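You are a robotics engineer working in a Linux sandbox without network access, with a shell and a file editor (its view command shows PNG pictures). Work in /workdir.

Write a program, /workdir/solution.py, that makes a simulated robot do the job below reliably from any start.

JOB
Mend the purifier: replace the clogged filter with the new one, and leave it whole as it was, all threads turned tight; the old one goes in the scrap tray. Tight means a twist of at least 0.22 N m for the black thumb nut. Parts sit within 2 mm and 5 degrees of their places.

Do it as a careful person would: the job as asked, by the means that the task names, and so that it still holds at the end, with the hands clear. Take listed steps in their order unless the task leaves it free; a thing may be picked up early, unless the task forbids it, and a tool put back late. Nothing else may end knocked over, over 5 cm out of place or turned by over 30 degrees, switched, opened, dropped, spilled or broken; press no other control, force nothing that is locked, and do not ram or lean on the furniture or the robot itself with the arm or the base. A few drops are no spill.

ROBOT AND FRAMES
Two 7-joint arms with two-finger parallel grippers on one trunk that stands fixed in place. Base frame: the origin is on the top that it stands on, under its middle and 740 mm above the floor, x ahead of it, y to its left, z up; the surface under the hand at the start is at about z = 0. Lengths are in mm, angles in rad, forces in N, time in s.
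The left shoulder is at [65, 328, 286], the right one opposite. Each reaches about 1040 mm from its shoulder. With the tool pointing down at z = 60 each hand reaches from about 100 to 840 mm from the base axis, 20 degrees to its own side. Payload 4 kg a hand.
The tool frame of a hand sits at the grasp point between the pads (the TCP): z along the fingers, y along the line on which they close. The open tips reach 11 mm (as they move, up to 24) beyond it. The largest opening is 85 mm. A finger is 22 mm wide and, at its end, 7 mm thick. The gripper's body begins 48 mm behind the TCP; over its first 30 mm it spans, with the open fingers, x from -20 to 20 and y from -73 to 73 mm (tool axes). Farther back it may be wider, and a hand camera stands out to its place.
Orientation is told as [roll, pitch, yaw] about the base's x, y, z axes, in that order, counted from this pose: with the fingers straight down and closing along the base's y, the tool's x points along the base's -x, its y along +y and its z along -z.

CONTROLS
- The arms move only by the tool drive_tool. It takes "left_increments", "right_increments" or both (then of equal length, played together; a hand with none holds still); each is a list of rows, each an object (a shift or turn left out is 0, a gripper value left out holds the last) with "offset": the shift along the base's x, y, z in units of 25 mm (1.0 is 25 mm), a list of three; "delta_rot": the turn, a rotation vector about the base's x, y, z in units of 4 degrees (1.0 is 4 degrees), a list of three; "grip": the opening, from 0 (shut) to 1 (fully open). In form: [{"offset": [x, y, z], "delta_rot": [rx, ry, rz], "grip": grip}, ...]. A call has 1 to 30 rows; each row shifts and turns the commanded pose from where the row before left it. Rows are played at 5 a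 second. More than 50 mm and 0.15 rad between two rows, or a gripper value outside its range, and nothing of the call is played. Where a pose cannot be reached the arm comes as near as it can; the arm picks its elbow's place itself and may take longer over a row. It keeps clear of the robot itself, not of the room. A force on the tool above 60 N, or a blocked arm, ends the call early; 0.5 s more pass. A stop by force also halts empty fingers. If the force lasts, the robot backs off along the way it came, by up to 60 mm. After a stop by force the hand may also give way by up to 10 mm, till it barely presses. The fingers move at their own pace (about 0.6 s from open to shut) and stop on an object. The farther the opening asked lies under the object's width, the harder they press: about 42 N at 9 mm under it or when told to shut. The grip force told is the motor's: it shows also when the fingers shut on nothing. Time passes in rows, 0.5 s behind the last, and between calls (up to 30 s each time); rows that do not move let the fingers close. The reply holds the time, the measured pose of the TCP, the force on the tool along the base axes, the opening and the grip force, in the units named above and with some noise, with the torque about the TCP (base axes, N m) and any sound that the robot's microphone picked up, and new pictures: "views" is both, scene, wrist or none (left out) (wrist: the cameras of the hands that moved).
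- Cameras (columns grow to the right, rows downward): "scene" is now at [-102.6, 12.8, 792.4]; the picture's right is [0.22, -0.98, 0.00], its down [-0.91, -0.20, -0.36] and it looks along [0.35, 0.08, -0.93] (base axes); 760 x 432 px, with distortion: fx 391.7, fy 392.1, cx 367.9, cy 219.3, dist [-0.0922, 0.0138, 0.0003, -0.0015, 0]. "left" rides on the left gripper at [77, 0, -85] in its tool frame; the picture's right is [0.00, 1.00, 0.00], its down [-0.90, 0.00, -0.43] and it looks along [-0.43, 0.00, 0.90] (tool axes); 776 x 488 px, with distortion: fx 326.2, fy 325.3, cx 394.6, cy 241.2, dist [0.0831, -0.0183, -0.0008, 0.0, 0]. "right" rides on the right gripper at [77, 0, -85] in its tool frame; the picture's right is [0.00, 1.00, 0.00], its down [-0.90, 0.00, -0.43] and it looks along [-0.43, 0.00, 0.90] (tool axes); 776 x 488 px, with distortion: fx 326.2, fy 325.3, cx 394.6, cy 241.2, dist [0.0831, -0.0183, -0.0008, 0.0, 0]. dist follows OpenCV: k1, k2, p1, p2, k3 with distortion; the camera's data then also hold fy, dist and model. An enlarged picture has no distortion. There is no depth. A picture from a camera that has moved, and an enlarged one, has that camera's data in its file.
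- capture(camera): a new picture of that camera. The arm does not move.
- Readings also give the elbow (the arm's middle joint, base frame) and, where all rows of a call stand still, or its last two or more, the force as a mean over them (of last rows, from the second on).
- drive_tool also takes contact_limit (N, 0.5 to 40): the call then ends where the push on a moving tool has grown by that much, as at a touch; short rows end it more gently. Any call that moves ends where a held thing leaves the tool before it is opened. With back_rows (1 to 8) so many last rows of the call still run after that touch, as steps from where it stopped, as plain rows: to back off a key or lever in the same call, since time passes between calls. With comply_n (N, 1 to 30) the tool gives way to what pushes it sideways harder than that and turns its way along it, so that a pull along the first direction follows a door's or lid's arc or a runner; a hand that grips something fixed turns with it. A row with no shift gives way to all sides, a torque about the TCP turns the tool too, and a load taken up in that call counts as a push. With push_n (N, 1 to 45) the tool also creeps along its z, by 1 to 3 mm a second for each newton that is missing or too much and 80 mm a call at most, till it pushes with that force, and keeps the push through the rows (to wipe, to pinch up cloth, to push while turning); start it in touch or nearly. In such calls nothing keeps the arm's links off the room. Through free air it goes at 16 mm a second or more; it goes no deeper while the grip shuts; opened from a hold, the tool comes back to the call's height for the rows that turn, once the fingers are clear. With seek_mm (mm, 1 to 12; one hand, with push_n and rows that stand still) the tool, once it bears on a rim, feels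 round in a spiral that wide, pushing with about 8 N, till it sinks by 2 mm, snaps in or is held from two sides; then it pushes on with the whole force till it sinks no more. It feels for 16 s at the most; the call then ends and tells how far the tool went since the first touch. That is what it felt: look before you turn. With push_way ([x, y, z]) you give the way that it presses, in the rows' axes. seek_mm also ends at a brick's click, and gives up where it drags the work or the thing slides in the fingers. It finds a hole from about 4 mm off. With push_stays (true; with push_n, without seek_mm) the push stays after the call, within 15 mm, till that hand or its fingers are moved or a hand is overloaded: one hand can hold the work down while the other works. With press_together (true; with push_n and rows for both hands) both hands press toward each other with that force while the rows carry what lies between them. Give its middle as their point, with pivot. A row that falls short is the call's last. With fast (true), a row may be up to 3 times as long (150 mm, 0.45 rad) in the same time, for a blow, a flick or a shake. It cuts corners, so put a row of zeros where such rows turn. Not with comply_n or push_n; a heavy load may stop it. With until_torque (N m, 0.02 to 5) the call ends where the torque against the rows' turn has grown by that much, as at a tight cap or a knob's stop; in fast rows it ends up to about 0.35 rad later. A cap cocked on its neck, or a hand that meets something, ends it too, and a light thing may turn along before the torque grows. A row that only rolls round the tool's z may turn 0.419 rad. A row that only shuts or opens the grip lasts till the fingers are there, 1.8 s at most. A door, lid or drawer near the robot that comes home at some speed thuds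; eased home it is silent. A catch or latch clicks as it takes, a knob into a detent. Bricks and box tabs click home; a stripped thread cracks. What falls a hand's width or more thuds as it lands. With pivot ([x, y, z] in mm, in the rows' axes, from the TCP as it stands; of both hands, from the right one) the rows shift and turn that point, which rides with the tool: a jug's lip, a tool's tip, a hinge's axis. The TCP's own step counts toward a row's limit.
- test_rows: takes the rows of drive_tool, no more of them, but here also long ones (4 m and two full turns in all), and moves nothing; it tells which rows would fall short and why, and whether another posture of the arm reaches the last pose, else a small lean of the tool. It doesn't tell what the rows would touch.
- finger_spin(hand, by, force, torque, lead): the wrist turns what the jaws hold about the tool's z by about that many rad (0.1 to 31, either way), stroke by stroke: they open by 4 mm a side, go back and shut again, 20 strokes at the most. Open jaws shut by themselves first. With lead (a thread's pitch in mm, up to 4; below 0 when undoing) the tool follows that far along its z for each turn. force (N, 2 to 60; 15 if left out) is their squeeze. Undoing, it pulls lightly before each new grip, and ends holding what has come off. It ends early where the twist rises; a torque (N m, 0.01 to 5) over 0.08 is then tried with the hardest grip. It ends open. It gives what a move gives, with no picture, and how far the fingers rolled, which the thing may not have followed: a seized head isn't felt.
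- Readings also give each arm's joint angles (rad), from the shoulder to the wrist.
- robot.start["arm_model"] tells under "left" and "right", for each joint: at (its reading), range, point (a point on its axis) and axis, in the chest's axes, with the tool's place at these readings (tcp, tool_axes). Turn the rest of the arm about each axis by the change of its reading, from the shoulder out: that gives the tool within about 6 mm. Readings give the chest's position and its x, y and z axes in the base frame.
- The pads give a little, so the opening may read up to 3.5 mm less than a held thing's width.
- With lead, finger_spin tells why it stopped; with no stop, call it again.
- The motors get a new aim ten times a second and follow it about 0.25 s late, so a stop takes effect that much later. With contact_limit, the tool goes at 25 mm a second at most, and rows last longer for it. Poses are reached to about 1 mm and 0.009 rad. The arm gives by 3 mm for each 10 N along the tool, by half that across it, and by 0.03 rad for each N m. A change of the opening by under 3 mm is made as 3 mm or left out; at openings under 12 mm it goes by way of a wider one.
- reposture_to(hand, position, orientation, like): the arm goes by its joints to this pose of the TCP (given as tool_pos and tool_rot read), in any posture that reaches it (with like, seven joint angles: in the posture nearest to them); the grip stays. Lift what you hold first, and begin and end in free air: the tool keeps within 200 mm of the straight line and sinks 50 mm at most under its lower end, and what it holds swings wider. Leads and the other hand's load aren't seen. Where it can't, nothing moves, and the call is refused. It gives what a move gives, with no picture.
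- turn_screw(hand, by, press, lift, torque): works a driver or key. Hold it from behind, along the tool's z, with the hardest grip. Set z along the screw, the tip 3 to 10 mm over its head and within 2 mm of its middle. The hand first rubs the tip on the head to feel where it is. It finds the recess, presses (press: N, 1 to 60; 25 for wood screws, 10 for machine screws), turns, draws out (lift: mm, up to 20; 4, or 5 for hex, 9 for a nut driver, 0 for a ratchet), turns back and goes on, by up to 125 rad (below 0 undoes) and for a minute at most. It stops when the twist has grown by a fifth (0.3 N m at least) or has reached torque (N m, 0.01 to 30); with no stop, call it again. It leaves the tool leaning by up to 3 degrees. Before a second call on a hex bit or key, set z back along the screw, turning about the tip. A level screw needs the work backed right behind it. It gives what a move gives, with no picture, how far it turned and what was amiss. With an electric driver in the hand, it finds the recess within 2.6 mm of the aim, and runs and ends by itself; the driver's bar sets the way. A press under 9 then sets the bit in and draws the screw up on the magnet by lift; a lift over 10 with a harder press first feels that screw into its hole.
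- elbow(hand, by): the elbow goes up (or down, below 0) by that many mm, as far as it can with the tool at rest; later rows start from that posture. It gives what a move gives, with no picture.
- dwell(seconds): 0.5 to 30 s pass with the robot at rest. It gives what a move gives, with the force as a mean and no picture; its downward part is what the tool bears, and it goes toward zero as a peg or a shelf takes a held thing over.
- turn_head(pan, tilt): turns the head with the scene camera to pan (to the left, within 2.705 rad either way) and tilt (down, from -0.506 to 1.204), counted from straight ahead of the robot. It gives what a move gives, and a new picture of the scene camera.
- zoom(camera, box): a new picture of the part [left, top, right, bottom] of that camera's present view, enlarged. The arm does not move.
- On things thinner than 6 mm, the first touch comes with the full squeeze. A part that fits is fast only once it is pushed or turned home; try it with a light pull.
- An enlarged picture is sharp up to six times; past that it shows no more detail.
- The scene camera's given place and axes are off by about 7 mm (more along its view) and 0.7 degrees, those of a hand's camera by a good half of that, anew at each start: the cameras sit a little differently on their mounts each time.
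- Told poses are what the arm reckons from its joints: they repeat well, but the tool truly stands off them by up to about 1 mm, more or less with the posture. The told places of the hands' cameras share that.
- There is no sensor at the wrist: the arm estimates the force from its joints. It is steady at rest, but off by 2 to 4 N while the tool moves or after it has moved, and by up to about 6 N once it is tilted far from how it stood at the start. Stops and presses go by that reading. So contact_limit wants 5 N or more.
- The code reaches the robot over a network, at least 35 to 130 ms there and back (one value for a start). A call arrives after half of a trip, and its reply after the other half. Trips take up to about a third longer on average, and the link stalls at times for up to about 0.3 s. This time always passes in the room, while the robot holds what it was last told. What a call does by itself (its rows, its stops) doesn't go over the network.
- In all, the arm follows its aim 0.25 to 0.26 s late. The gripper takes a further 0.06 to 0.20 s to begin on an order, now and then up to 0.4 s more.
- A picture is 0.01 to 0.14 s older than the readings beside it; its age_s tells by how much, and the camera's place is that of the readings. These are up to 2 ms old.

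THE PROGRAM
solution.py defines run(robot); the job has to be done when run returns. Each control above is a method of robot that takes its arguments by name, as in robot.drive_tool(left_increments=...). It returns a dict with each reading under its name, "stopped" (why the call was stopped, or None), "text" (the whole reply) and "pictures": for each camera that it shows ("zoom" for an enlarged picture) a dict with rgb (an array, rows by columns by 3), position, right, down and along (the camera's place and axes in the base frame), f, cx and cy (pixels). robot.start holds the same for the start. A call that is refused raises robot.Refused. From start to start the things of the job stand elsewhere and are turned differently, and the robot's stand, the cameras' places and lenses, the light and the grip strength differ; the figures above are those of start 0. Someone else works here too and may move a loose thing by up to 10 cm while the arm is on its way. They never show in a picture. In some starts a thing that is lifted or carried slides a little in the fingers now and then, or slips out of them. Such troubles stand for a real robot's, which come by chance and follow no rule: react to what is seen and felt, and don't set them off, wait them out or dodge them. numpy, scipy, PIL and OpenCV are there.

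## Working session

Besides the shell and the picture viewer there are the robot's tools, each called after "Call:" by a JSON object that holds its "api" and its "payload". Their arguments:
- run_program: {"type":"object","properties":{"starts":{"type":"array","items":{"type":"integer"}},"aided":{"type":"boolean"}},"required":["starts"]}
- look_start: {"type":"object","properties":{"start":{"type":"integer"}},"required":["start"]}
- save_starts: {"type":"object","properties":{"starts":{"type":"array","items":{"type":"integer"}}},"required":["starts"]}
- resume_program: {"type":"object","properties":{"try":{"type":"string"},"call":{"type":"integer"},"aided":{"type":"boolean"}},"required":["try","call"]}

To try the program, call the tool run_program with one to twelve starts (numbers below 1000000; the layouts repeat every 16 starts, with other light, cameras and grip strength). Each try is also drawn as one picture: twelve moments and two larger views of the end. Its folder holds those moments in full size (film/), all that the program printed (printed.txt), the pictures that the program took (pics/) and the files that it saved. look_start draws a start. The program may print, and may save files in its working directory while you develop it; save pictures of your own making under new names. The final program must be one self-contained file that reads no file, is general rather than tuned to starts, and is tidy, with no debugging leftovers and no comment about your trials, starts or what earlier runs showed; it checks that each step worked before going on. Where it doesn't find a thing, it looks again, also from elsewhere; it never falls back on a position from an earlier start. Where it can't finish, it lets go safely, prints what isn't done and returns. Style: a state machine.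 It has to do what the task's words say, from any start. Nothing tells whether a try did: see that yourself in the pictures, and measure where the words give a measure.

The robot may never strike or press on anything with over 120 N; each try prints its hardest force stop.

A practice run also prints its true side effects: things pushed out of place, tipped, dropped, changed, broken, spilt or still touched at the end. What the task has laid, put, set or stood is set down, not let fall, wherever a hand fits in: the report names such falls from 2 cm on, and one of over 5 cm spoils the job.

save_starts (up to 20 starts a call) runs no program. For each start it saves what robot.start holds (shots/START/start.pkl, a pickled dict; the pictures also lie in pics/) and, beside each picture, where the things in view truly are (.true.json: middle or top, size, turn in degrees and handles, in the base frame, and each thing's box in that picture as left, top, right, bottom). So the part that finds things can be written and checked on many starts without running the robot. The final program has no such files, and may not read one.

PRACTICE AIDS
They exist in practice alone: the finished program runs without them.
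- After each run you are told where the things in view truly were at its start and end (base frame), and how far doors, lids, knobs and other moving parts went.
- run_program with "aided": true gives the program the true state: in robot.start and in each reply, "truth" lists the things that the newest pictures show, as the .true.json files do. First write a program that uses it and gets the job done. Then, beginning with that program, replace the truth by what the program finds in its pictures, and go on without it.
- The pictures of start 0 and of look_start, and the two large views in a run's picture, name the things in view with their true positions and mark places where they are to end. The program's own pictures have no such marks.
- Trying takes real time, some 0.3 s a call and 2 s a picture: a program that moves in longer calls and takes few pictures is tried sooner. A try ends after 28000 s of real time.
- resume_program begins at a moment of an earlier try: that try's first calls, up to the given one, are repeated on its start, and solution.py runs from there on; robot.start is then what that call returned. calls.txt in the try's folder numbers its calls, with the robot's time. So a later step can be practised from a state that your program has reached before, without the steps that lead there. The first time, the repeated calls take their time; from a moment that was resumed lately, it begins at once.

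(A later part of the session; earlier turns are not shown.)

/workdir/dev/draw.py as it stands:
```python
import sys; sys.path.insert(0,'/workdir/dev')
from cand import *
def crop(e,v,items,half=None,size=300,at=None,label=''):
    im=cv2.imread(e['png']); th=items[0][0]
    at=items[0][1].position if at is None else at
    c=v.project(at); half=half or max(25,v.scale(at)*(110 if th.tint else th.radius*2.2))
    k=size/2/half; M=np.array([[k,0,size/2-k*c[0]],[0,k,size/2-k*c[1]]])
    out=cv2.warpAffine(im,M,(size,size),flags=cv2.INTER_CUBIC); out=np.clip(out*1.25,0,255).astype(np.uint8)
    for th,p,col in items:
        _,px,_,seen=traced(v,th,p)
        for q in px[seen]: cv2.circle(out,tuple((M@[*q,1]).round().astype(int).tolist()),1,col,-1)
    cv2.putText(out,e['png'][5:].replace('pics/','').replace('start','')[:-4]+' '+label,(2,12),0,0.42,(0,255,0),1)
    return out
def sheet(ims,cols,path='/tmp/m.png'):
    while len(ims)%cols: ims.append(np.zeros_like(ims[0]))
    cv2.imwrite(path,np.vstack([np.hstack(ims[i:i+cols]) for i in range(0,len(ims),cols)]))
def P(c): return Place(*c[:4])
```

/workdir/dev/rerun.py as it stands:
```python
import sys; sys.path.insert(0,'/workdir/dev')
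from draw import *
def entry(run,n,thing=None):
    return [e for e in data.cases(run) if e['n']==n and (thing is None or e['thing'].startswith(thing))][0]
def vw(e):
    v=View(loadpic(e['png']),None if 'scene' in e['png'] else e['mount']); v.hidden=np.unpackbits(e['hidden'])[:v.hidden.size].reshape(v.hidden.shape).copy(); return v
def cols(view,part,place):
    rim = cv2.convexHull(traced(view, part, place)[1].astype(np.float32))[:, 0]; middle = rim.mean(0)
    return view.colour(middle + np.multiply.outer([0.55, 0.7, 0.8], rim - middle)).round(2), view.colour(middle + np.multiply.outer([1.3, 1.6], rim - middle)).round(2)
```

```bash
cd /workdir && cat src/f_bench.py src/g_worker.py
```

```text
# ---------------------------------------------------------------- keeping track of things

class Missing(Setback):
    """A thing is not where it was thought to be."""

    def __init__(self, thing):
        super().__init__(f"the {thing.name} is not in sight")
        self.thing = thing


class Bench:
    """What is known of where the job's things are."""

    def __init__(self):
        self.places = {}                        # a part that is lost or in the fingers has none
        self.stack = [OLD_FILTER, GUARD, NUT]   # what sits on the rod, from below

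    def off_rod(self, points):
        return length((points - self.places[HOUSING].position) * FLAT)

    def note(self, thing, place):
        """Enter a thing's place; what sits on the rod goes along with the housing."""
        if thing is HOUSING:
            for part in self.stack:
                if part in self.places:
                    self.places[part].position += place.position - self.places[HOUSING].position
                else:
                    self.places[part] = part.resting(place.position, part.seat)
        elif thing in PARTS:
            self.forget(thing)
            tilt = wrapped(place.tilt)
            place = replace(place, yaw=place.yaw + math.pi * (tilt < 0), tilt=abs(tilt))
            if place.upright and not place.askew and self.off_rod(place.position) < 9:
                self.stack.append(thing)
        self.places[thing] = place

    def forget(self, part):
        self.places.pop(part, None)
        if part in self.stack:
            self.stack.remove(part)

    def floor(self, part, points):
        """The height at which the part would rest over each point."""
        heights = np.zeros(points.shape[:-1])
        if part in self.places and self.places[part].askew:
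            return heights + part.underside(self.places[part])
        for slab in (TRAY, HOUSING):
            if slab in self.places:
                heights = np.where(slab.distance(self.places[slab], points) < 0, slab.floor, heights)
        return np.where(part is NUT and self.off_rod(points) < 9, (NUT.seat + THREAD_TOP) / 2, heights)

    def lies_in(self, part, slab):
        return slab.distance(self.places[slab], self.places[part].position) < 0

    def taken(self, thing, point):
        """Whether another part is known to be where a thing's middle would be."""
        return any(part.distance(self.places[part], point) < 0 for part in PARTS
                   if part is not thing and part in self.places
                   and not (part in self.stack and (thing is NUT or thing.radius > part.radius)))

    def sightings(self, view, thing, centre, reach, attitudes=None):
        """The places near the centre at which a view shows a thing, leaving out those of other parts."""
        if thing.tint:
            return find(view, thing, centre, reach)
        places = find(view, thing, centre, reach, attitudes or thing.attitudes, partial(self.floor, thing))
        return [place for place in places if not self.taken(thing, place.position)]

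    def make_out(self, views, thing, centre):
        """A thing's place near the centre, however it lies, if views from several sides agree on it."""
        if thing.tint:
            places = [find(view, thing, centre, 40.0) for view in views]
            return places[0][0] if all(places) else None
        for attitudes in (thing.attitudes, thing.propped_attitudes):
            places = [place for place in triangulate(views, thing, centre, attitudes, partial(self.floor, thing))
                      if not self.taken(thing, place.position)]
            if places:
                seen = max(places, key=lambda place: place.support)
                floor = self.floor(thing, seen.position)
                rests = abs(seen.skew) * thing.radius < 4.5 and abs(thing.underside(seen) + 1 - floor) < 7
                return thing.resting(seen.position, floor, seen.yaw, seen.tilt - seen.skew) if rests else seen
        return None

    def observe(self, view, thing):
        """Find a thing in a view near where it was thought to be; gives how far off it is."""
        before = self.places[thing]
        for reach in (16.0, 130.0):
            places = self.sightings(view, thing, before.position, reach, [(before.yaw, before.tilt)])
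            if places and (reach > 16 or length(places[0].position - before.position) < reach):
                break
        if not places:
            raise Missing(thing)
        self.note(thing, places[0])
        return length((places[0].position - before.position) * FLAT)

    def nut_height(self, view):
        """How high the nut's underside is on the rod; None if the view does not show it there."""
        starts = [NUT.resting(self.places[HOUSING].position, height) for height in (90, 94, 98, 102)]
        seen = max((fit([view], NUT, start, [0.3, 0.3, 4.0, 1e-3, 1e-3]) for start in starts),
                   key=lambda place: place.support)
        return NUT.underside(seen) if seen.support > LEAST_SUPPORT else None


# ---------------------------------------------------------------- handling things

class Worker:
    """Finds, takes and puts the parts, with one arm at a time."""

    LEANS = (0.0, 0.18, -0.18, 0.35, -0.35, 0.5, 0.65, 0.8)
    TIPPING_LEANS = (-0.72, 0.85, 1.02, 1.24)   # from which a quarter turn keeps the hand off the table

    def __init__(self, robot):
        self.robot = robot
        self.arms = [Arm(robot, side) for side in ("left", "right")]    # the main one first
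        self.bench = Bench()
        self.places = self.bench.places
        self.room = None
        self.scene_offset = np.zeros(3)     # what the scene camera's told place is off by
        self.guard_yaw = None               # the hand's yaw on taking the guard off, so that it goes back as it was
        self.fallen = set()                 # parts that have not been set down since they slipped
        self.shifted = set()                # pairs of an arm and a part that it has moved to get at it

    # looking

    def scene(self, pan=0.0, tilt=1.204):
        view = View(self.robot.turn_head(pan=pan, tilt=tilt)["pictures"]["scene"])
        view.origin = view.origin + self.scene_offset
        return view

    def map_room(self):
        """With both arms out of the way, find the things in the scene and map the table round them."""
        for arm in self.arms:
            arm.park()
        first = self.scene()
        others = (self.scene(pan, tilt) for pan, tilt in ((0.5, 1.15), (-0.5, 1.15), (0.0, 0.95)))
        for view in itertools.chain([first], others):
            for thing in (HOUSING, TRAY, NEW_FILTER):
                if thing not in self.places and (thing is HOUSING or HOUSING in self.places):
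                    for place in self.bench.sightings(view, thing, Room.CENTRE, 380, [(0.0, 0.0)])[:1]:
                        self.bench.note(thing, place)
            if all(thing in self.places for thing in (HOUSING, TRAY, NEW_FILTER)):
                break
        if HOUSING not in self.places:
            raise Setback(f"the {HOUSING.name} is not in sight")
        self.room = Room(first, self.places, [arm.shoulder for arm in self.arms])
        self.arms.sort(key=lambda arm: arm.shoulder[1] * self.places[HOUSING].position[1])

    def measure(self):
        """Learn how the hand's camera sits, and just where the purifier is, by views from several sides."""
        arm, views, places = self.arm, [], []
        for roll, height in ((-1.7, 240.0), (-1.7, 170.0), (0.0, 200.0), (1.7, 170.0), (1.7, 240.0)):
            middle = self.places[HOUSING].position
            arm.approach(self.room, Station(middle + height * UP, roll=roll), self.grasps(self.LEANS[:6]))
            views.append(arm.look())
            found = find(views[-1], HOUSING, middle, 130)
            if not found:
                raise Missing(HOUSING)
            place = fit(views[-1:], HOUSING, found[0], [8.0, 8.0, 8.0, 0.3, 1e-3])
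            if places:
                place.yaw = places[0].yaw + wrapped(place.yaw - places[0].yaw, math.pi / 2)
            places.append(place)
            if length(found[0].position - middle) > 30:
                self.bench.note(HOUSING, found[0])
        mount, place, worst = calibrate(views, places)
        if worst > 1.0:
            raise Setback("the views of the purifier disagree")
        offset = place.position - self.places[HOUSING].position
        if all(each.mount is None for each in self.arms) and length(offset) < 30:
            self.scene_offset = offset
            self.room.shift(offset)
            for other in self.places.values():
                other.position = other.position + offset
        arm.mount = mount
        self.bench.note(HOUSING, place)

    def observe(self, thing):
        """Look at a thing from where the hand is; gives how far it is from where it was thought to be."""
        return self.bench.observe(self.arm.look(), thing)

    def leads(self, thing):
        """Points at which a thing may be: first those near the hand, then from ever wider looks."""
        def nearest_first(points):
            return sorted(points, key=lambda point: length(point - start))

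        def sighted(view, centre, reach):
            return [place.position for place in self.bench.sightings(view, thing, centre, reach)
                    if self.room.at(self.room.clutter_distance, place.position[None]) > 0][:3]

        arm, start = self.arm, self.arm.aim[:3] * FLAT
        yield from sighted(arm.look(), start, 120.0)
        if self.bench.off_rod(start) < 80:
            yield self.places[HOUSING].position
        self.stow()
        if thing.tint:
            yield from sighted(self.scene(), Room.CENTRE, 440.0)
        else:
            yield from nearest_first(self.room.news(self.scene(), thing))
        for point in nearest_first(self.room.lookouts()):
            with contextlib.suppress(NoWay):
                arm.approach(self.room, Station(point + 230 * UP), self.grasps(self.LEANS[:4]))
                yield from sighted(arm.look(), point, 120.0)

    def look_for(self, thing):
        """Search for a thing till close views from two sides bear it out."""
        arm, tried = self.arm, []
        for point in self.leads(thing):
            point, views = point * FLAT, []
            if any(length(point - other) < 20 for other in tried) or (thing in PARTS and self.bench.taken(thing, point)):
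                continue
            tried.append(point)
            with contextlib.suppress(NoWay):
                for roll in (-1.5, 1.5):
                    arm.approach(self.room, Station(point + 180 * UP, roll=roll), self.grasps(self.LEANS))
                    views.append(arm.look())
                place = self.bench.make_out(views, thing, point)
                if place:
                    return self.bench.note(thing, place)
        raise NoWay(f"the {arm.side} hand has not found the {thing.name}")

    def stow(self):
        """Park the working arm, by way of the open air over the purifier."""
        if not self.arm.parked:
            with contextlib.suppress(NoWay):
                self.arm.approach(self.room, Station(self.places[HOUSING].position + 300 * UP, roll=0.0))
            self.arm.park()

    def change_hands(self):
        self.stow()
        self.arm = self.arms[self.arm is self.arms[0]]

    # taking

    @staticmethod
    def grasps(leans, yaws=(None,)):
        """Grasps in which the hand keeps its lean."""
        return [(yaw, lean, lean) for yaw in yaws for lean in leans]

    def tipping_grasps(self, part, place):
        """Grasps from which a quarter turn of the hand brings a part nearer to upright."""
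        tops = [math.atan2(place.axis[1], place.axis[0]) + end * math.pi for end in range(1 + part.reversible)]
        return [(top + math.pi * (lean < 0) if place.lying else None, lean, lean - math.copysign(LYING, lean))
                for top in tops for lean in self.TIPPING_LEANS]

    def can_tip(self, part, place):
        station = self.station_at(part, place, leaning=True)
        return any(self.arm.stances(self.room, station, *grasp[:2]) for grasp in self.tipping_grasps(part, place))

    def station_at(self, part, place, leaning=False):
        """Where the pads take a part at a place. The corners of leaning pads reach lower."""
        along = max(part.bite, 18.0 if leaning else 0.0) - part.height / 2
        point = place.position + along * place.axis * (1 if place.upright or place.lying else -1)
        on_rod = self.bench.off_rod(point) < 9
        worked_on = (part, HOUSING, *self.bench.stack) if on_rod else (part,)
        yaw = None if part is not GUARD else self.guard_yaw if on_rod else place.yaw
        return Station(point, pad_spot(part), part.opening, worked_on, yaw=yaw)

    def close_in(self, thing, approach):
        """Go above a thing, and again if it has moved or cannot be seen from there; gives what `approach` gave."""
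        arm = self.arm
        for _ in range(4):
            chosen = approach()
            try:
                if self.observe(thing) < 12:
                    return chosen
            except Missing:
                arm.approach(self.room, Station(self.places[thing].position, (40, 0, 220)), self.grasps([arm.aim[4]]))
                self.observe(thing)
                return approach()
        raise Setback(f"the {thing.name} does not stay put")

    def take(self, part, grasps, onward=None):
        """Pick up a part, in a stance from which the hand can go on to the onward station."""
        arm = self.arm
        later = self.close_in(HOUSING if part in self.bench.stack else part, lambda: arm.approach(
            self.room, self.station_at(part, self.places[part]), grasps, onward))
        for close in (False, True):
            place, (yaw, lean) = self.places[part], arm.aim[3:]
            yaw += wrapped(place.yaw - yaw, math.pi) if place.tipped else 0.0
            station = self.station_at(part, place, max(abs(lean), abs(later), place.tilt) > 0.1)
            pose = station.pose(yaw, lean)
            arm.settle(raised(pose, pose[2] + part.top(place) + 22 - station.point[2]))
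            if not close and self.observe(part) > 8:
                raise Setback(f"the {part.name} has moved")
        if arm.feel_down(pose[2], 10.0):
            raise Setback(f"something is in the way round the {part.name}")
        self.lift(part, place, later)

    def lift(self, part, place, later):
        """Shut the fingers on a part and raise it; `later` is the hand's lean for setting it down."""
        arm = self.arm
        arm.grip(0.0)
        if not arm.spans(part):
            raise Setback(f"the {part.name} is not in the fingers")
        pose = arm.pose
        slant = pose[4] - place.tilt * (-1 if place.tipped and math.cos(place.yaw - pose[3]) < 0 else 1)
        middle = (place.position - pose[:3]) @ tool_axes(pose) * [1, 0, 1]
        quarters = round((later - slant) / LYING)
        if part.reversible and abs(quarters) == 2:
            slant, quarters = slant + quarters * LYING, 0
        arm.load = Load(part, middle, slant, quarters * LYING)
        if part is GUARD and self.guard_yaw is None:
            self.guard_yaw = pose[3]
        self.bench.forget(part)
        arm.rise()

    # putting

    def station_for_load(self, point, floor, worked_on=()):
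        load = self.arm.load
        middle = load.part.resting(point, floor, tilt=load.tilt).position
        yaw = self.guard_yaw if load.part is GUARD and worked_on else None
        return Station(middle, load.middle, load.part.opening, worked_on, yaw=yaw)

    def load_height(self):
        load = self.arm.load
        return load.part.underside(load.place(self.arm.pose))

    def lower(self, floor, limit=7.0):
        """Sink till the load rests; gives how far above the floor that is."""
        arm = self.arm
        if not arm.feel_down(arm.aim[2] - (self.load_height() - floor) - 8, limit):
            arm.look()
            if not arm.feel_down(arm.aim[2] - 12, limit):
                raise Setback(f"nothing bears the {arm.load.part.name}")
        return self.load_height() - floor

    def release(self):
        """Let go of the resting load and go up; gives the part."""
        arm, load = self.arm, self.arm.load
        place = load.place(arm.pose)
        floor = self.bench.floor(load.part, place.position)
        self.bench.note(load.part, load.part.resting(place.position, floor, place.yaw, load.tilt))
        self.fallen.discard(load.part)
        arm.load = None
        arm.grip(min(load.part.opening, 2 * load.part.radius + 16))
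        arm.rise()
        return load.part

    def drop_offs(self):
        """Spots for the load, with the hand's yaws there: first such that it can be stood up afterwards."""
        load = self.arm.load
        spots = list(self.room.parking_spots(load.part, self.arms[0].shoulder))
        for spot in spots if load.tilt else ():
            yield spot, [yaw for yaw in np.arange(24) * math.pi / 12
                         if self.can_tip(load.part, load.part.resting(spot, 0.0, yaw, load.tilt))]
        for spot in spots:
            yield spot, [None]

    def set_aside(self):
        """Put the load down on a free spot of the table."""
        arm = self.arm
        for spot, yaws in self.drop_offs():
            try:
                arm.approach(self.room, self.station_for_load(spot, 0.0), self.grasps([arm.load.lean], yaws))
            except NoWay:
                continue
            arm.look()
            arm.move(self.station_for_load(spot, 30.0).pose(arm.aim[3], arm.load.lean))
            if self.lower(0.0) < 8:
                self.observe(self.release())
                return
            arm.rise()
        raise NoWay(f"no room for the {arm.load.part.name}")

    def empty_hand(self):
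        if self.arm.load:
            self.set_aside()

    def shift(self, part):
        """Move a part to a free spot, and set it on the end or side that is lowest."""
        place = self.places[part]
        ways = [(place.yaw, place.skew), (place.yaw + math.pi, -place.skew)] if place.tipped else [(None, 0.0)]
        self.take(part, [(yaw, lean, lean - skew) for yaw, skew in ways for lean in self.LEANS])
        self.set_aside()

    def take_or_shift(self, part, grasps, onward=None):
        """Take a part; where it is awkward to get at, only move it to a handier spot."""
        try:
            self.take(part, grasps, onward)
        except NoWay:
            if (self.arm, part) in self.shifted:
                raise
            self.shift(part)
            self.shifted.add((self.arm, part))

    def fetch(self, part, home):
        """Get a part into the fingers, upright and in a grasp that serves for putting it on its home."""
        arm = self.arm
        for _ in range(8):
            if arm.load and arm.load.part is part and arm.load.tilt == 0:
                return
            if arm.load:
                self.set_aside()
            elif self.places[part].askew:
                self.shift(part)
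            elif not self.places[part].upright:
                self.take_or_shift(part, self.tipping_grasps(part, self.places[part]))
                self.empty_hand()
            else:
                floor = THREAD_TOP if part is NUT else home.floor
                onward = self.station_at(part, part.resting(self.places[home].position, floor))
                self.take_or_shift(part, self.grasps(self.LEANS), onward)
        raise Setback(f"the {part.name} does not come upright")

    def bring(self, part, home, floor, clear):
        """Carry a part to where its underside hangs at the height `clear` over the middle of its home."""
        arm = self.arm
        self.fetch(part, home)
        worked_on = (HOUSING, *self.bench.stack) if home is HOUSING else ()
        self.close_in(home, lambda: arm.approach(
            self.room, self.station_for_load(self.places[home].position, floor, worked_on),
            self.grasps([arm.load.lean])))
        arm.settle(self.station_for_load(self.places[home].position, clear).pose(arm.aim[3], arm.load.lean))

    def put_on_rod(self, part):
        """Put a part down over the rod, and see that it is there."""
        arm = self.arm
        floor = THREAD_TOP if part is NUT else part.seat
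        self.bring(part, HOUSING, floor, ROD_TOP + 16)
        if self.lower(floor) > 2.5 and self.lower(floor, 11.0) > 2.5:
            arm.drive([arm.aim] * 2, push_n=10.0, push_way=[0, 0, -1], seek_mm=5.0)
            arm.forget_aim()
            arm.look()
            if self.load_height() - floor > 3.0 and self.lower(floor) > 3.0:
                raise Setback(f"the {part.name} does not go down over the rod")
        self.release()
        view = arm.look()
        self.bench.observe(view, HOUSING)
        self.bench.observe(view, part)

    def straddle_nut(self):
        """Bring the open fingers round the nut on the rod, with the hand straight and free to roll."""
        def station():
            seat = NUT.resting(self.places[HOUSING].position, NUT.seat + 2.5)
            return replace(self.station_at(NUT, seat), roll=0.0, turns=(-0.8, -0.4, 0.4, 0.8))

        arm = self.arm
        self.close_in(HOUSING, lambda: arm.approach(self.room, station()))
        pose = station().pose(arm.aim[3], 0.0)
        arm.settle(raised(pose, pose[2] + 26))
        if arm.feel_down(pose[2], 10.0):
            raise Setback("something is in the way round the nut")
        return pose
```

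```bash
cd /workdir && cat src/h_task.py; ls runs/041_start41; head -60 runs/041_start41/log.txt
```

```text
# ---------------------------------------------------------------- the job

class State(Enum):
    SURVEY = "find the purifier"
    UNDO_NUT = "undo the thumb nut"
    LIFT_GUARD = "take the guard off"
    SCRAP_OLD_FILTER = "put the clogged filter in the scrap tray"
    FIT_NEW_FILTER = "put the new filter on"
    FIT_GUARD = "put the guard back"
    FIT_NUT = "put the thumb nut back"
    RUN_NUT_DOWN = "run the thumb nut down its thread"
    TIGHTEN = "turn the thumb nut tight"
    WITHDRAW = "take the hand clear"
    DONE = "done"
    RECOVER = "recover from a setback"
    SEARCH = "find what is missing"
    CLEAR_AWAY = "move a stray part out of the way"
    GIVE_UP = "let go safely"


class Jammed(Setback):
    """The nut has to come off and go on again."""


class Mender(Worker):
    """The state machine. Each state is a method of its name, which gives the next state."""

    PATIENCE = 7        # setbacks at any one step
    TWIST = 0.45        # N m aimed at: the 0.22 that the job asks, and more than the reading can be off by
    SLIP_TWIST = 0.32   # N m that will do if the fingers slip round the nut at that, stroke after stroke

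    def __init__(self, robot):
        super().__init__(robot)
        self.setback = None
        self.doubted = None     # a slab that is not at its noted place
        self.setbacks = Counter()
        self.scrapped = self.nut_down = self.nut_tight = False

    def run(self):
        state = State.SURVEY
        while state is not State.DONE:
            try:
                state = getattr(self, state.name.lower())()
            except Exception as setback:    # whatever went wrong, the hand is not to be left in the work
                print(f"Setback while trying to {state.value}: {setback}")
                self.setback = setback
                self.setbacks[state] += 1
                state = State.RECOVER if self.setbacks[state] < self.PATIENCE else State.GIVE_UP

    def due(self):
        """The state that the facts call for."""
        if self.arm.mount is None:
            return State.SURVEY
        if self.missing():
            return State.SEARCH
        if self.strays():
            return State.CLEAR_AWAY
        return self.step_due()

    def step_due(self):
        stack = self.bench.stack
        if stack != ASSEMBLY[:len(stack)]:
            return {NUT: State.UNDO_NUT, GUARD: State.LIFT_GUARD}.get(stack[-1], State.SCRAP_OLD_FILTER)
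        if not self.scrapped:
            return State.SCRAP_OLD_FILTER
        seated = [part for part in stack if part not in self.fallen]
        if stack == [NEW_FILTER] and not self.filter_centred():
            return State.FIT_NEW_FILTER
        if seated != ASSEMBLY:
            return (State.FIT_NEW_FILTER, State.FIT_GUARD, State.FIT_NUT)[len(seated)]
        return State.WITHDRAW if self.nut_tight else State.TIGHTEN if self.nut_down else State.RUN_NUT_DOWN

    def missing(self):
        held = self.arm.load and self.arm.load.part
        return [thing for thing in (HOUSING, *PARTS, TRAY)
                if thing is self.doubted or (thing not in self.places and thing is not held)]

    def strays(self):
        """Parts that have ended up on the housing or in the tray, where they do not belong."""
        return [part for part in PARTS if part in self.places and part not in self.bench.stack
                and (self.bench.lies_in(part, HOUSING) or (part is not OLD_FILTER and self.bench.lies_in(part, TRAY)))]

    def filter_centred(self):
        return self.bench.off_rod(self.places[NEW_FILTER].position) < 1.4

    # the steps of the job

    def survey(self):
        if self.room is None:
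            self.map_room()
        self.measure()
        return self.due()

    def undo_nut(self):
        self.nut_down = self.nut_tight = False
        pose = self.straddle_nut()
        self.twist_nut(0.5)
        if "come off" not in self.spin_nut(pose, -1, force=25.0):
            raise Setback("the nut does not come off")
        drawn_up = self.arm.pose[2] - pose[2] - 1.0
        self.lift(NUT, NUT.resting(self.arm.pose[:3], THREAD_TOP + drawn_up), 0.0)
        self.set_aside()
        return self.due()

    def lift_guard(self):
        self.empty_hand()
        self.shift(GUARD)
        return self.due()

    def scrap_old_filter(self):
        try:
            self.bring(OLD_FILTER, TRAY, TRAY.floor, TRAY.rim + 20)
            if self.lower(TRAY.floor) > 8:
                raise Setback("something is in the way in the tray")
            self.observe(self.release())
        except NoWay:
            if OLD_FILTER not in self.places or not self.bench.lies_in(OLD_FILTER, TRAY):
                raise
        self.scrapped = self.bench.lies_in(OLD_FILTER, TRAY)
        if not self.scrapped:
            raise Setback("the clogged filter is not in the tray")
        return self.due()

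    def fit_new_filter(self):
        self.put_on_rod(NEW_FILTER)
        if not self.filter_centred():
            raise Setback("the new filter sits off the middle")
        return self.due()

    def fit_guard(self):
        self.put_on_rod(GUARD)
        return self.due()

    def fit_nut(self):
        self.put_on_rod(NUT)
        return self.due()

    def run_nut_down(self):
        self.spin_nut(self.straddle_nut(), 1, force=12.0, torque=0.08)
        rolled = self.arm.reading["fingers rolled"]
        if not self.nut_is_down():
            raise Setback("the nut has stopped short") if rolled > 1.0 else Jammed("the nut binds")
        self.nut_down = True
        return self.due()

    def tighten(self):
        self.straddle_nut()
        twists = []
        while max(twists, default=0.0) < self.TWIST and sum(twist > self.SLIP_TWIST for twist in twists) < 3:
            if len(twists) >= 2 + 4 * any(twist > self.SLIP_TWIST for twist in twists):
                self.nut_down = False
                raise Setback("the nut still turns easily")
            twists.append(self.twist_nut(-0.7))
        if not self.nut_is_down():
            raise Jammed("the nut is tight before it is down")
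        print(f"The thumb nut took a twist of about {max(twists):.2f} N m.")
        self.nut_tight = True
        return self.due()

    def withdraw(self):
        self.arm.rise(260.0)
        print("The purifier is mended.")
        return State.DONE

    # the nut on its thread

    def spin_nut(self, pose, way, **options):
        """Spin the nut down (1) or up (-1), centred at the pose, till something stops that; gives what did."""
        arm = self.arm
        for _ in range(12):
            arm.settle(np.append(pose[:3], [arm.aim[3], 0.0]))
            stopped = arm.call("finger_spin", hand=arm.side, by=12.5 * way, lead=THREAD_PITCH * way, **options)
            arm.forget_aim()
            if stopped:
                return stopped
        raise Jammed("the nut spins without end")

    def twist_nut(self, angle):
        """Turn the nut step by step till it is tight, at most by the angle; gives the highest twist.

        The hand presses down meanwhile, so that the purifier does not turn along.
        """
        arm = self.arm
        start, readings, twist = arm.aim.copy(), [0.0, 0.0], 0.0
        arm.grip(0.0)
        if not arm.spans(NUT):
            raise Missing(NUT)
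        for turn in np.linspace(0, angle, round(abs(angle) / 0.05) + 1):
            if arm.drive([start + [0, 0, 0, turn, 0]] * 2, push_n=8.0):
                raise Setback("the hand was stopped at the nut")
            readings.append(arm.twist)
            twist = max(twist, np.mean(readings[-3:]))
            if twist >= self.TWIST:
                break
        arm.drive([raised(arm.aim, start[2] + 5)], NUT.opening)
        arm.forget_aim()
        arm.settle(start)
        return twist

    def nut_is_down(self):
        """Go up and see whether the nut is down on the guard."""
        self.arm.rise()
        view = self.arm.look()
        self.bench.observe(view, HOUSING)
        height = self.bench.nut_height(view)
        if height is None:
            raise Missing(NUT)
        return height < NUT.seat + 3.5

    # mishaps

    def recover(self):
        arm, setback = self.arm, self.setback
        if isinstance(setback, Slipped):
            self.fallen.add(setback.part)
        elif isinstance(setback, Missing):
            if setback.thing in PARTS:
                self.bench.forget(setback.thing)
            else:
                self.doubted = setback.thing
        self.setback = None
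        self.get_clear()
        if isinstance(setback, NoWay):
            self.empty_hand()
            self.change_hands()
        return State.UNDO_NUT if isinstance(setback, Jammed) else self.due()

    def get_clear(self):
        arm = self.arm
        arm.forget_aim()
        if not arm.load and arm.aim[2] < Arm.TRAVEL - 15:
            arm.grip(arm.gap + 12)
        arm.get_up()
        arm.tuck_elbow()

    def search(self):
        self.empty_hand()
        self.look_for(self.missing()[0])
        self.doubted = None
        return self.due()

    def clear_away(self):
        self.empty_hand()
        self.shift(self.strays()[0])
        return self.due()

    def give_up(self):
        steps = list(State)
        undone = steps[steps.index(self.step_due()):steps.index(State.WITHDRAW)]
        print("Not done:", "; ".join(step.value for step in undone) or State.WITHDRAW.value)
        for way_out in (self.get_clear, self.empty_hand, self.set_down_here, self.get_clear):
                way_out()
        return State.DONE

    def set_down_here(self):
        """Set the load, if there is one, on whatever is under it."""
        if self.arm.load:
            self.lower(0.0)
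            self.release()


def run(robot):
    Mender(robot).run()
calls.txt
film
film.png
finds.pkl
joints.pkl
log.txt
pics
printed.txt
room.pkl
solution.py
===== survey ['clogged filter', 'filter guard', 'thumb nut']
1 t1 drive_ l 1r [398.8 463.2 380.1] [0 0 0] F [-0.1 -1 -0.6] Mz -0.19 gap 85.1 q7 -2.7 E [112 335 703]   
2 t10 repost l  [369.8 329.8 450.4] [0 0 -3.14] F [0.8 -0.5 -0.3] Mz -0.06 gap 85.1 q7 0.0 E [60 336 707]   
3 t12 repost l  [304.1 329.8 656.3] [-0 0.79 3.14] F [0.9 1 0.3] Mz -0.24 gap 85.1 q7 0.0 E [-142 336 655]   
4 t13 drive_ l 1r [304.3 329.7 656.1] [-0 0.79 3.14] F [0.8 1 0.2] Mz -0.24 gap 20.3 q7 0.0 E [-142 336 655]   
5 t14 drive_ r 1r [376.2 -6.4 379.8] [0 0 0] F [-1.7 -0.8 -0.6] Mz 0.05 gap 85.1 q7 2.4 E [158 -233 683]   
6 t22 repost r  [370.2 -330.3 450.3] [-0 0 3.14] F [1.1 -0.7 1.7] Mz -0.03 gap 85.1 q7 0.0 E [60 -336 707]   
7 t24 repost r  [303.8 -329.4 656.6] [0 0.79 3.14] F [-1.3 1 1.8] Mz 0.08 gap 85.1 q7 -0.0 E [-142 -336 655]   
8 t25 drive_ r 1r [304 -329.4 656.2] [0 0.79 -3.14] F [-1.3 0.8 1.8] Mz 0.1 gap 20.3 q7 -0.0 E [-142 -337 655]   
9 turn H[212 95]z0y-96 F[83 226]z0y76 G[212 95]z34y-96 N[212 95]z90y-96 O[212 95]z34y-96
   FIND purifier housing r380 [218.4 98.1 0] yaw 84 tilt 0 sup 1.00 n1 err [6.4 3.1 0] 3.8s
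   FIND scrap tray r380 [153.2 -149.3 0] yaw 68 tilt 0 sup 0.98 n1 err None 2.0s
   FIND new filter r380 [88.7 229.1 20] yaw -0 tilt 0 sup 0.81 n2 err [5.7 3.1 0] 7.3s
10 t36 repost r  [369.4 -330.3 449.5] [-0 0 -3.14] F [-1.2 1 1.1] Mz 0.19 gap 20.3 q7 0.0 E [59 -335 707]   
11 t39 repost r  [390.8 -14.7 331.1] [-0 0 -2.38] F [-1.1 -1.6 1.4] Mz 0.12 gap 20.3 q7 -0.0 E [171 -236 681]   
12   test ok
13 t41 drive_ r 7r [300.6 51.7 301.4] [0 0 3.06] F [0.4 -1.2 1.9] Mz 0.18 gap 85.1 q7 -1.1 E [136 -208 681]   
14 t43 drive_ r 7r [217.8 97 239] [0 0 2.59] F [1 -1.5 2.8] Mz 0.1 gap 85.1 q7 -1.7 E [108 -170 672]   
15 capt H[212 95]z0y-96 F[83 226]z0y76 G[212 95]z34y-96 N[212 95]z90y-96 O[212 95]z34y-96 T[146 -150]z0y-112
   FIND purifier housing r130 [203.6 93.7 0] yaw 84 tilt 0 sup 0.81 n1 err [-8.4 -1.3 0] 0.3s
16   test ok
17 t45 drive_ r 4r [218.2 97 169] [0 0 2.59] F [-1.7 0 2.5] Mz 0.11 gap 85.1 q7 -1.7 E [118 -141 657]   
18 capt H[212 95]z0y-96 F[83 226]z0y76 G[212 95]z34y-96 N[212 95]z90y-96 O[212 95]z34y-96 T[146 -150]z0y-112
   FIND purifier housing r130 none err None 0.4s
PRINT Setback while trying to find the purifier: the purifier housing is not in sight
===== recover ['clogged filter', 'filter guard', 'thumb nut']
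===== survey ['clogged filter', 'filter guard', 'thumb nut']
19   test ok
20 t48 drive_ r 4r [218.9 98 240.3] [0 0 2.59] F [-0.6 -1.3 1.3] Mz -0.14 gap 85.1 q7 -1.7 E [109 -170 672]   
21 capt H[212 95]z0y-96 F[83 226]z0y76 G[212 95]z34y-96 N[212 95]z90y-96 O[212 95]z34y-96 T[146 -150]z0y-112
   FIND purifier housing r130 [203.5 93.9 0] yaw 84 tilt 0 sup 0.88 n1 err [-8.5 -1.1 0] 0.4s
22   test ok
23 t50 drive_ r 4r [218.7 97.8 170.3] [-0 -0 2.59] F [-1.9 -0.1 3] Mz 0.18 gap 85.1 q7 -1.7 E [119 -142 658]   
24 capt H[212 95]z0y-96 F[83 226]z0y76 G[212 95]z34y-96 N[212 95]z90y-96 O[212 95]z34y-96 T[146 -150]z0y-112
   FIND purifier housing r130 [203.7 94.1 0] yaw 84 tilt 0 sup 0.62 n1 err [-8.3 -0.9 0] 0.4s
25   test ok
26 t53 drive_ r 7r [219 98 186.9] [0 0 -2.85] F [-0.6 -0.4 1.7] Mz -0.03 gap 85.1 q7 -1.0 E [143 -159 661]   
27 t55 drive_ r 7r [218.3 98.1 200.4] [-0 0 -2.12] F [-0.7 0.1 0.3] Mz 0.08 gap 85.1 q7 -0.3 E [163 -172 662]   
28 capt H[212 95]z0y-96 F[83 226]z0y76 G[212 95]z34y-96 N[212 95]z90y-96 O[212 95]z34y-96 T[146 -150]z0y-112
   FIND purifier housing r130 [213.2 87.6 0] yaw 84 tilt 0 sup 1.00 n1 err [1.2 -7.4 0] 0.3s
29   test ok
30 t58 drive_ r 9r [218.4 98.4 184.4] [0 0 -1.01] F [0.4 0 2.6] Mz 0.2 gap 85.1 q7 0.6 E [205 -175 649]   
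31 t59 elbow r by=400 [218.3 98.4 184.3] [0 0 -1.01] F [-1.4 -1 1.6] Mz 0.19 gap 85.1 q7 0.7 E [178 -168 656]   
32 t62 drive_ r 9r [218.8 98.3 170.4] [0 -0 -0.03] F [-0.5 -1.7 0.7] Mz 0.14 gap 85.1 q7 1.6 E [216 -170 643]   
33 t63 elbow r by=400 [218.6 98.3 170.2] [-0 -0 -0.03] F [-0.6 0.1 2.6] Mz 0.18 gap 85.1 q7 1.6 E [197 -166 648]   
34 capt H[212 95]z0y-96 F[83 226]z0y76 G[212 95]z34y-96 N[212 95]z90y-96 O[212 95]z34y-96 T[146 -150]z0y-112
   FIND purifier housing r130 [218.1 100.7 0] yaw 84 tilt 0 sup 0.86 n1 err [6.1 5.7 0] 0.3s
35   test ok
36 t65 drive_ r 4r [219.2 98.4 240.3] [0 -0 -0.03] F [-0.4 0.4 -0.8] Mz 0.07 gap 85.1 q7 1.7 E [182 -192 664]   
37 t66 elbow r by=400 [218.9 98.3 240] [0 -0 -0.03] F [-0.9 -1 1.2] Mz 0.12 gap 85.1 q7 1.8 E [153 -185 670]   
38 capt H[212 95]z0y-96 F[83 226]z0y76 G[212 95]z34y-96 N[212 95]z90y-96 O[212 95]z34y-96 T[146 -150]z0y-112
   FIND purifier housing r130 [217.8 100.6 0] yaw 84 tilt 0 sup 1.00 n1 err [5.8 5.6 0] 0.5s
   CAL [-4.4 -5.7  0.5] [ 0.05 -0.22  0.12] [211.8  95.5   0. ] 0.59
===== search ['clogged filter', 'filter guard', 'thumb nut']
39 capt H[212 95]z0y-96 F[83 226]z0y76 G[212 95]z34y-96 N[212 95]z90y-96 O[212 95]z34y-96 T[146 -150]z0y-112
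   FIND purifier housing r120 [211.8 95.3 0] yaw 84 tilt 0 sup 1.00 n1 err [-0.2 0.3 0] 0.6s
40   test ok
41 t71 drive_ r 9r [215.6 97.8 219.4] [-0 0 -1.11] F [-0.6 -1.2 1.6] Mz 0.07 gap 85.1 q7 0.8 E [128 -170 669]   
42 t73 drive_ r 9r [213.5 96.4 198.6] [-0 -0 -2.2] F [0.4 -1.9 2] Mz 0.13 gap 85.1 q7 -0.2 E [100 -151 665]   
43 t76 drive_ r 9r [211.1 95.6 179.6] [-0 -0 3.12] F [-0.9 -1.6 0.7] Mz 0.08 gap 85.1 q7 -1.0 E [70 -131 657]   
```

```bash
cd /workdir && ls runs/041_start41/pics | head -20; cat /tmp/v.py; cat dev/debug.py
```

```text
000_left.json
000_left.png
000_right.json
000_right.png
000_scene.json
000_scene.png
011_scene.json
011_scene.png
019_right.json
019_right.png
022_right.json
022_right.png
026_right.json
026_right.png
029_right.json
029_right.png
034_right.json
034_right.png
041_right.json
041_right.png
import sys; sys.path.insert(0,'/workdir/dev')
from rerun import *
ims=[]
for a in sys.argv[1:]:
    run,n,name=a.split(':'); e=entry('runs/'+run,int(n)); th=[t for t in PARTS if name in t.name][0]; v=vw(e); t=e['all'][data.NAMES[th.name]]; im=np.clip(cv2.imread(e['png'])*1.4,0,255).astype(np.uint8); im[v.hidden>0]//=2
    tilt=math.radians(t['tilt']); best=None
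    for yaw in (np.arange(12)*math.pi/6 if abs(math.sin(tilt))>0.1 else [0]):
        p=fit([v],th,Place(np.array(t['centre']),yaw,tilt),[8,8,.4,.3,1e-3])
        if best is None or p.support>best.support: best=p
    p=best; print(a,th.name,p.position.round(1),round(p.yaw,2),round(p.support,2),(has_colour_of(v,th,p),right_way_round(v,th,p),cols(v,th,p)))
    c=v.project(p.position); h=int(v.scale(p.position)*th.radius*1.8); k=200/h; M=np.array([[k,0,200-k*c[0]],[0,k,200-k*c[1]]]); im=cv2.warpAffine(im,M,(400,400),flags=cv2.INTER_CUBIC)
    sl=max(1,th.roughness*v.scale(p.position)); m=match_edges(v,th,p,2.5+2*(sl-1)); miss=edge_misses(v,th,p,m); px=traced(v,th,p)[1]
    for q,f,s,ms in zip(px,m[2],m[3],miss):
        if s: cv2.circle(im,tuple((M@[*q,1]).round().astype(int).tolist()),2,(255,0,0) if not f else (0,255,0) if abs(ms)<sl else (0,255,255),-1)
    cv2.putText(im,a,(2,14),0,0.5,(0,255,0),1); ims.append(im)
sheet(ims,3)


# ======================= development wrapper (not part of the final program)
import pickle as _pk, time as _time, traceback as _tb
_LOG=open('log.txt','w'); _DATA=[]; _Q=[]; _M=[None]
_NAMES={HOUSING:'blue purifier housing',TRAY:'scrap tray',NUT:'black thumb nut',GUARD:'steel filter guard',OLD_FILTER:'clogged filter',NEW_FILTER:'new filter'}
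_SH={'blue purifier housing':'H','black thumb nut':'N','steel filter guard':'G','clogged filter':'O','new filter':'F','scrap tray':'T'}
def _log(*a): _print(*a,file=_LOG,flush=True)
_print=print
def print(*a,**k):
    import sys
    e=sys.exc_info()[1]
    if e is not None and not isinstance(e,Setback): _log(_tb.format_exc())
    _log('PRINT',*a); _print(*a,**k)
def _n(v): return '['+' '.join(f'{x:g}' for x in np.round(v,2))+']'
class _Spy:
    def __init__(s,r): s._r=r; s.start=r.start; s.Refused=r.Refused; s.n=0; s.truth={}; s.side='right'
    def __getattr__(s,name):
        def f(**k):
            try: rep=getattr(s._r,name)(**k)
            except s.Refused as e: _log('REFUSED',name,e); raise
            s.n+=1
            a={x:(f'{len(v)}r' if x.endswith('increments') else v) for x,v in k.items() if x not in('hand','like','orientation','position')}
            s.side=side=k.get('hand') or ('left' if 'left_increments' in k else 'right' if 'right_increments' in k else s.side)
            if name=='test_rows': _log(s.n,'  test',rep['text'][:130].replace('\n',' ') if 'fall short' in rep['text'] else 'ok')
            elif name in('capture','zoom','turn_head'):
                s.truth={t['name']:t for t in rep.get('truth') or []}
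                _log(s.n,name[:4],' '.join(f"{_SH[n]}{_n(t['centre'][:2])}z{t['foot_top_z'][0]:.0f}y{t['yaw']:.0f}"+(f"TILT{t['tilt']}" if t['tilt'] else '') for n,t in s.truth.items() if n in _SH))
            else:
                g=lambda x:rep[side+'_'+x]
                _Q.append((s.n,name,side,g('joint angles'),g('elbow'),g('tool_pos'),g('tool_rot'),rep['stopped']))
                _log(s.n,f"t{rep['time_s']:.0f}",name[:6],side[0],' '.join(f'{x}={v}' for x,v in a.items()).replace(side+'_increments=',''),_n(g('tool_pos')),_n(g('tool_rot')),'F',_n(g('contact_force')),'Mz',g('moment')[2],'gap',g('finger_gap'),'q7',round(g('joint angles')[6],1),'E',_n(np.round(g('elbow'))),rep.get('fingers rolled',''),('STOP '+rep['stopped'][:150]) if rep['stopped'] else '',('SOUND '+rep['text'][rep['text'].index('sound'):][:60]) if 'sound' in rep['text'] else '')
            return rep
        return f
_find=find
def find(view,thing,centre,reach,*a,**k):
    t0=_time.time(); P=_find(view,thing,centre,reach,*a,**k); t=_M[0].robot.truth.get(_NAMES[thing]); p=P[0] if P else None
    err=None if (p is None or t is None) else _n(np.round(p.position-np.array(t['centre'])*(FLAT if thing.tint else 1),1))
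    _log('   FIND',thing.name,f'r{reach:.0f}','none' if p is None else f'{_n(np.round(p.position,1))} yaw {math.degrees(p.yaw):.0f} tilt {math.degrees(p.tilt):.0f} sup {p.support:.2f} n{len(P)}','err',err,f'{_time.time()-t0:.1f}s')
    _DATA.append(dict(n=_M[0].robot.n,thing=thing.name,centre=np.array(centre),reach=reach,truth=t,all=_M[0].robot.truth,mount=_M[0].arm.mount,hidden=np.packbits(view.hidden),cam=view.told_origin))
    return P
_cal=calibrate
def calibrate(v,p):
    r=_cal(v,p); _log('   CAL',np.round(r[0][:3],1),np.round(np.degrees(r[0][3:]),2),np.round(r[1].position,1),round(r[2],2)); return r
_cl=Arm.check_load
def _check_load(s,view):
    a=(s.load.middle.copy(),s.load.slant); _cl(s,view); t=_M[0].robot.truth.get(_NAMES[s.load.part])
    _log('   LOAD',s.load.part.name,'CHANGED '+_n(s.load.middle-a[0])+f' {s.load.slant-a[1]:.2f}' if (s.load.middle!=a[0]).any() else '','err',t and _n(np.round(s.load.place(s.pose).position-t['centre'],1)),t and t['tilt'])
Arm.check_load=_check_load
def _traced(cls,name):
    f=getattr(cls,name)
    def g(s,*a,**k):
        r=f(s,*a,**k); _log('   RES',name,r if r is None else round(float(r),2)); return r
    setattr(cls,name,g)
_traced(Bench,'nut_height'); _traced(Worker,'lower'); _traced(Bench,'observe')
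def _wrap(name):
    f=getattr(Mender,name)
    def g(s): _log('=====',name,[p.name for p in s.bench.stack]); return f(s)
    setattr(Mender,name,g)
for _s in State:
    if _s is not State.DONE: _wrap(_s.name.lower())
def _setup(m): pass
def run(robot):
    m=_M[0]=Mender(_Spy(robot))
    try: _setup(m); m.run()
    except Exception: _log(_tb.format_exc()); _print(_tb.format_exc()[-700:])
    _pk.dump(_DATA,open('finds.pkl','wb')); _pk.dump(_Q,open('joints.pkl','wb'))
    if m.room is not None: _pk.dump(dict(grid=m.room.grid[0,0],bare=m.room.bare_depth.astype('f2'),clutter=m.room.clutter_distance[...,0].astype('f2')),open('room.pkl','wb'))
_mo=Bench.make_out
def _make_out(s,views,thing,centre):
    t0=_time.time(); p=_mo(s,views,thing,centre); t=_M[0].robot.truth.get(_NAMES[thing])
    _log('   MAKEOUT',thing.name,_n(np.round(centre)),'none' if p is None else f'{_n(np.round(p.position,1))} yaw {math.degrees(p.yaw):.0f} tilt {math.degrees(p.tilt):.0f} sup {p.support:.2f}','truth',t and (t['centre'],t['tilt']),f'{_time.time()-t0:.1f}s')
    _DATA.append(dict(n=_M[0].robot.n,thing=thing.name,centre=np.array(centre),reach=-1,truth=t,all=_M[0].robot.truth,mount=_M[0].arm.mount,hidden=np.packbits(views[1].hidden),cam=views[1].told_origin,hidden0=np.packbits(views[0].hidden),cam0=views[0].told_origin))
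    return p
Bench.make_out=_make_out
_nw=Room.news
def _news(s,v,p):
    r=_nw(s,v,p); _log('   NEWS',[_n(np.round(x[:2])) for x in r]); return r
Room.news=_news
```

View /workdir/runs/041_start41/pics/022_right.png

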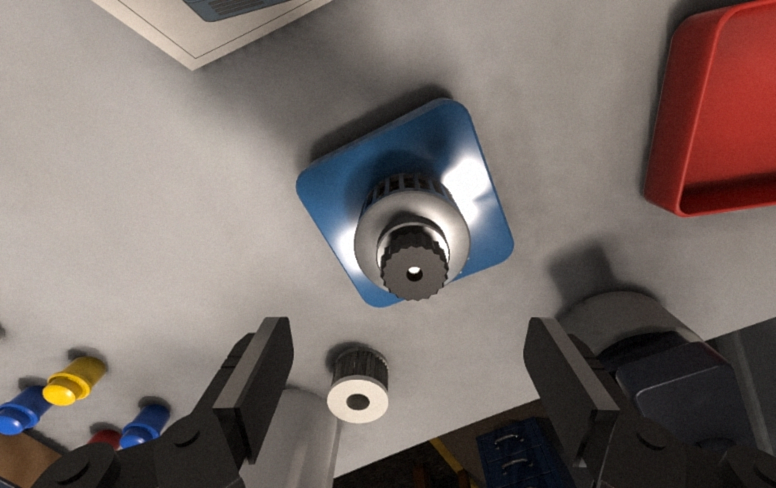

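```bash
cd /workdir && cat dev/rerun.py; grep -h "FIND purifier" runs/04*/log.txt | awk '{for(i=1;i<=NF;i++) if($i=="sup") print $(i+1)}' | sort -n | uniq -c | head -30
```

```text
import sys; sys.path.insert(0,'/workdir/dev')
from draw import *
def entry(run,n,thing=None):
    return [e for e in data.cases(run) if e['n']==n and (thing is None or e['thing'].startswith(thing))][0]
def vw(e):
    v=View(loadpic(e['png']),None if 'scene' in e['png'] else e['mount']); v.hidden=np.unpackbits(e['hidden'])[:v.hidden.size].reshape(v.hidden.shape).copy(); return v
def cols(view,part,place):
    rim = cv2.convexHull(traced(view, part, place)[1].astype(np.float32))[:, 0]; middle = rim.mean(0)
    return view.colour(middle + np.multiply.outer([0.55, 0.7, 0.8], rim - middle)).round(2), view.colour(middle + np.multiply.outer([1.3, 1.6], rim - middle)).round(2)
      1 0.60
      1 0.61
      1 0.62
      2 0.63
      1 0.67
      1 0.68
      3 0.71
      1 0.74
      1 0.75
      2 0.78
      4 0.79
      4 0.80
      4 0.81
      5 0.82
      3 0.83
      7 0.84
      2 0.85
     13 0.86
      4 0.87
      8 0.88
      6 0.89
      3 0.90
      9 0.91
      3 0.92
      6 0.93
      1 0.94
      3 0.95
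      6 0.96
      6 0.97
     17 0.98
```

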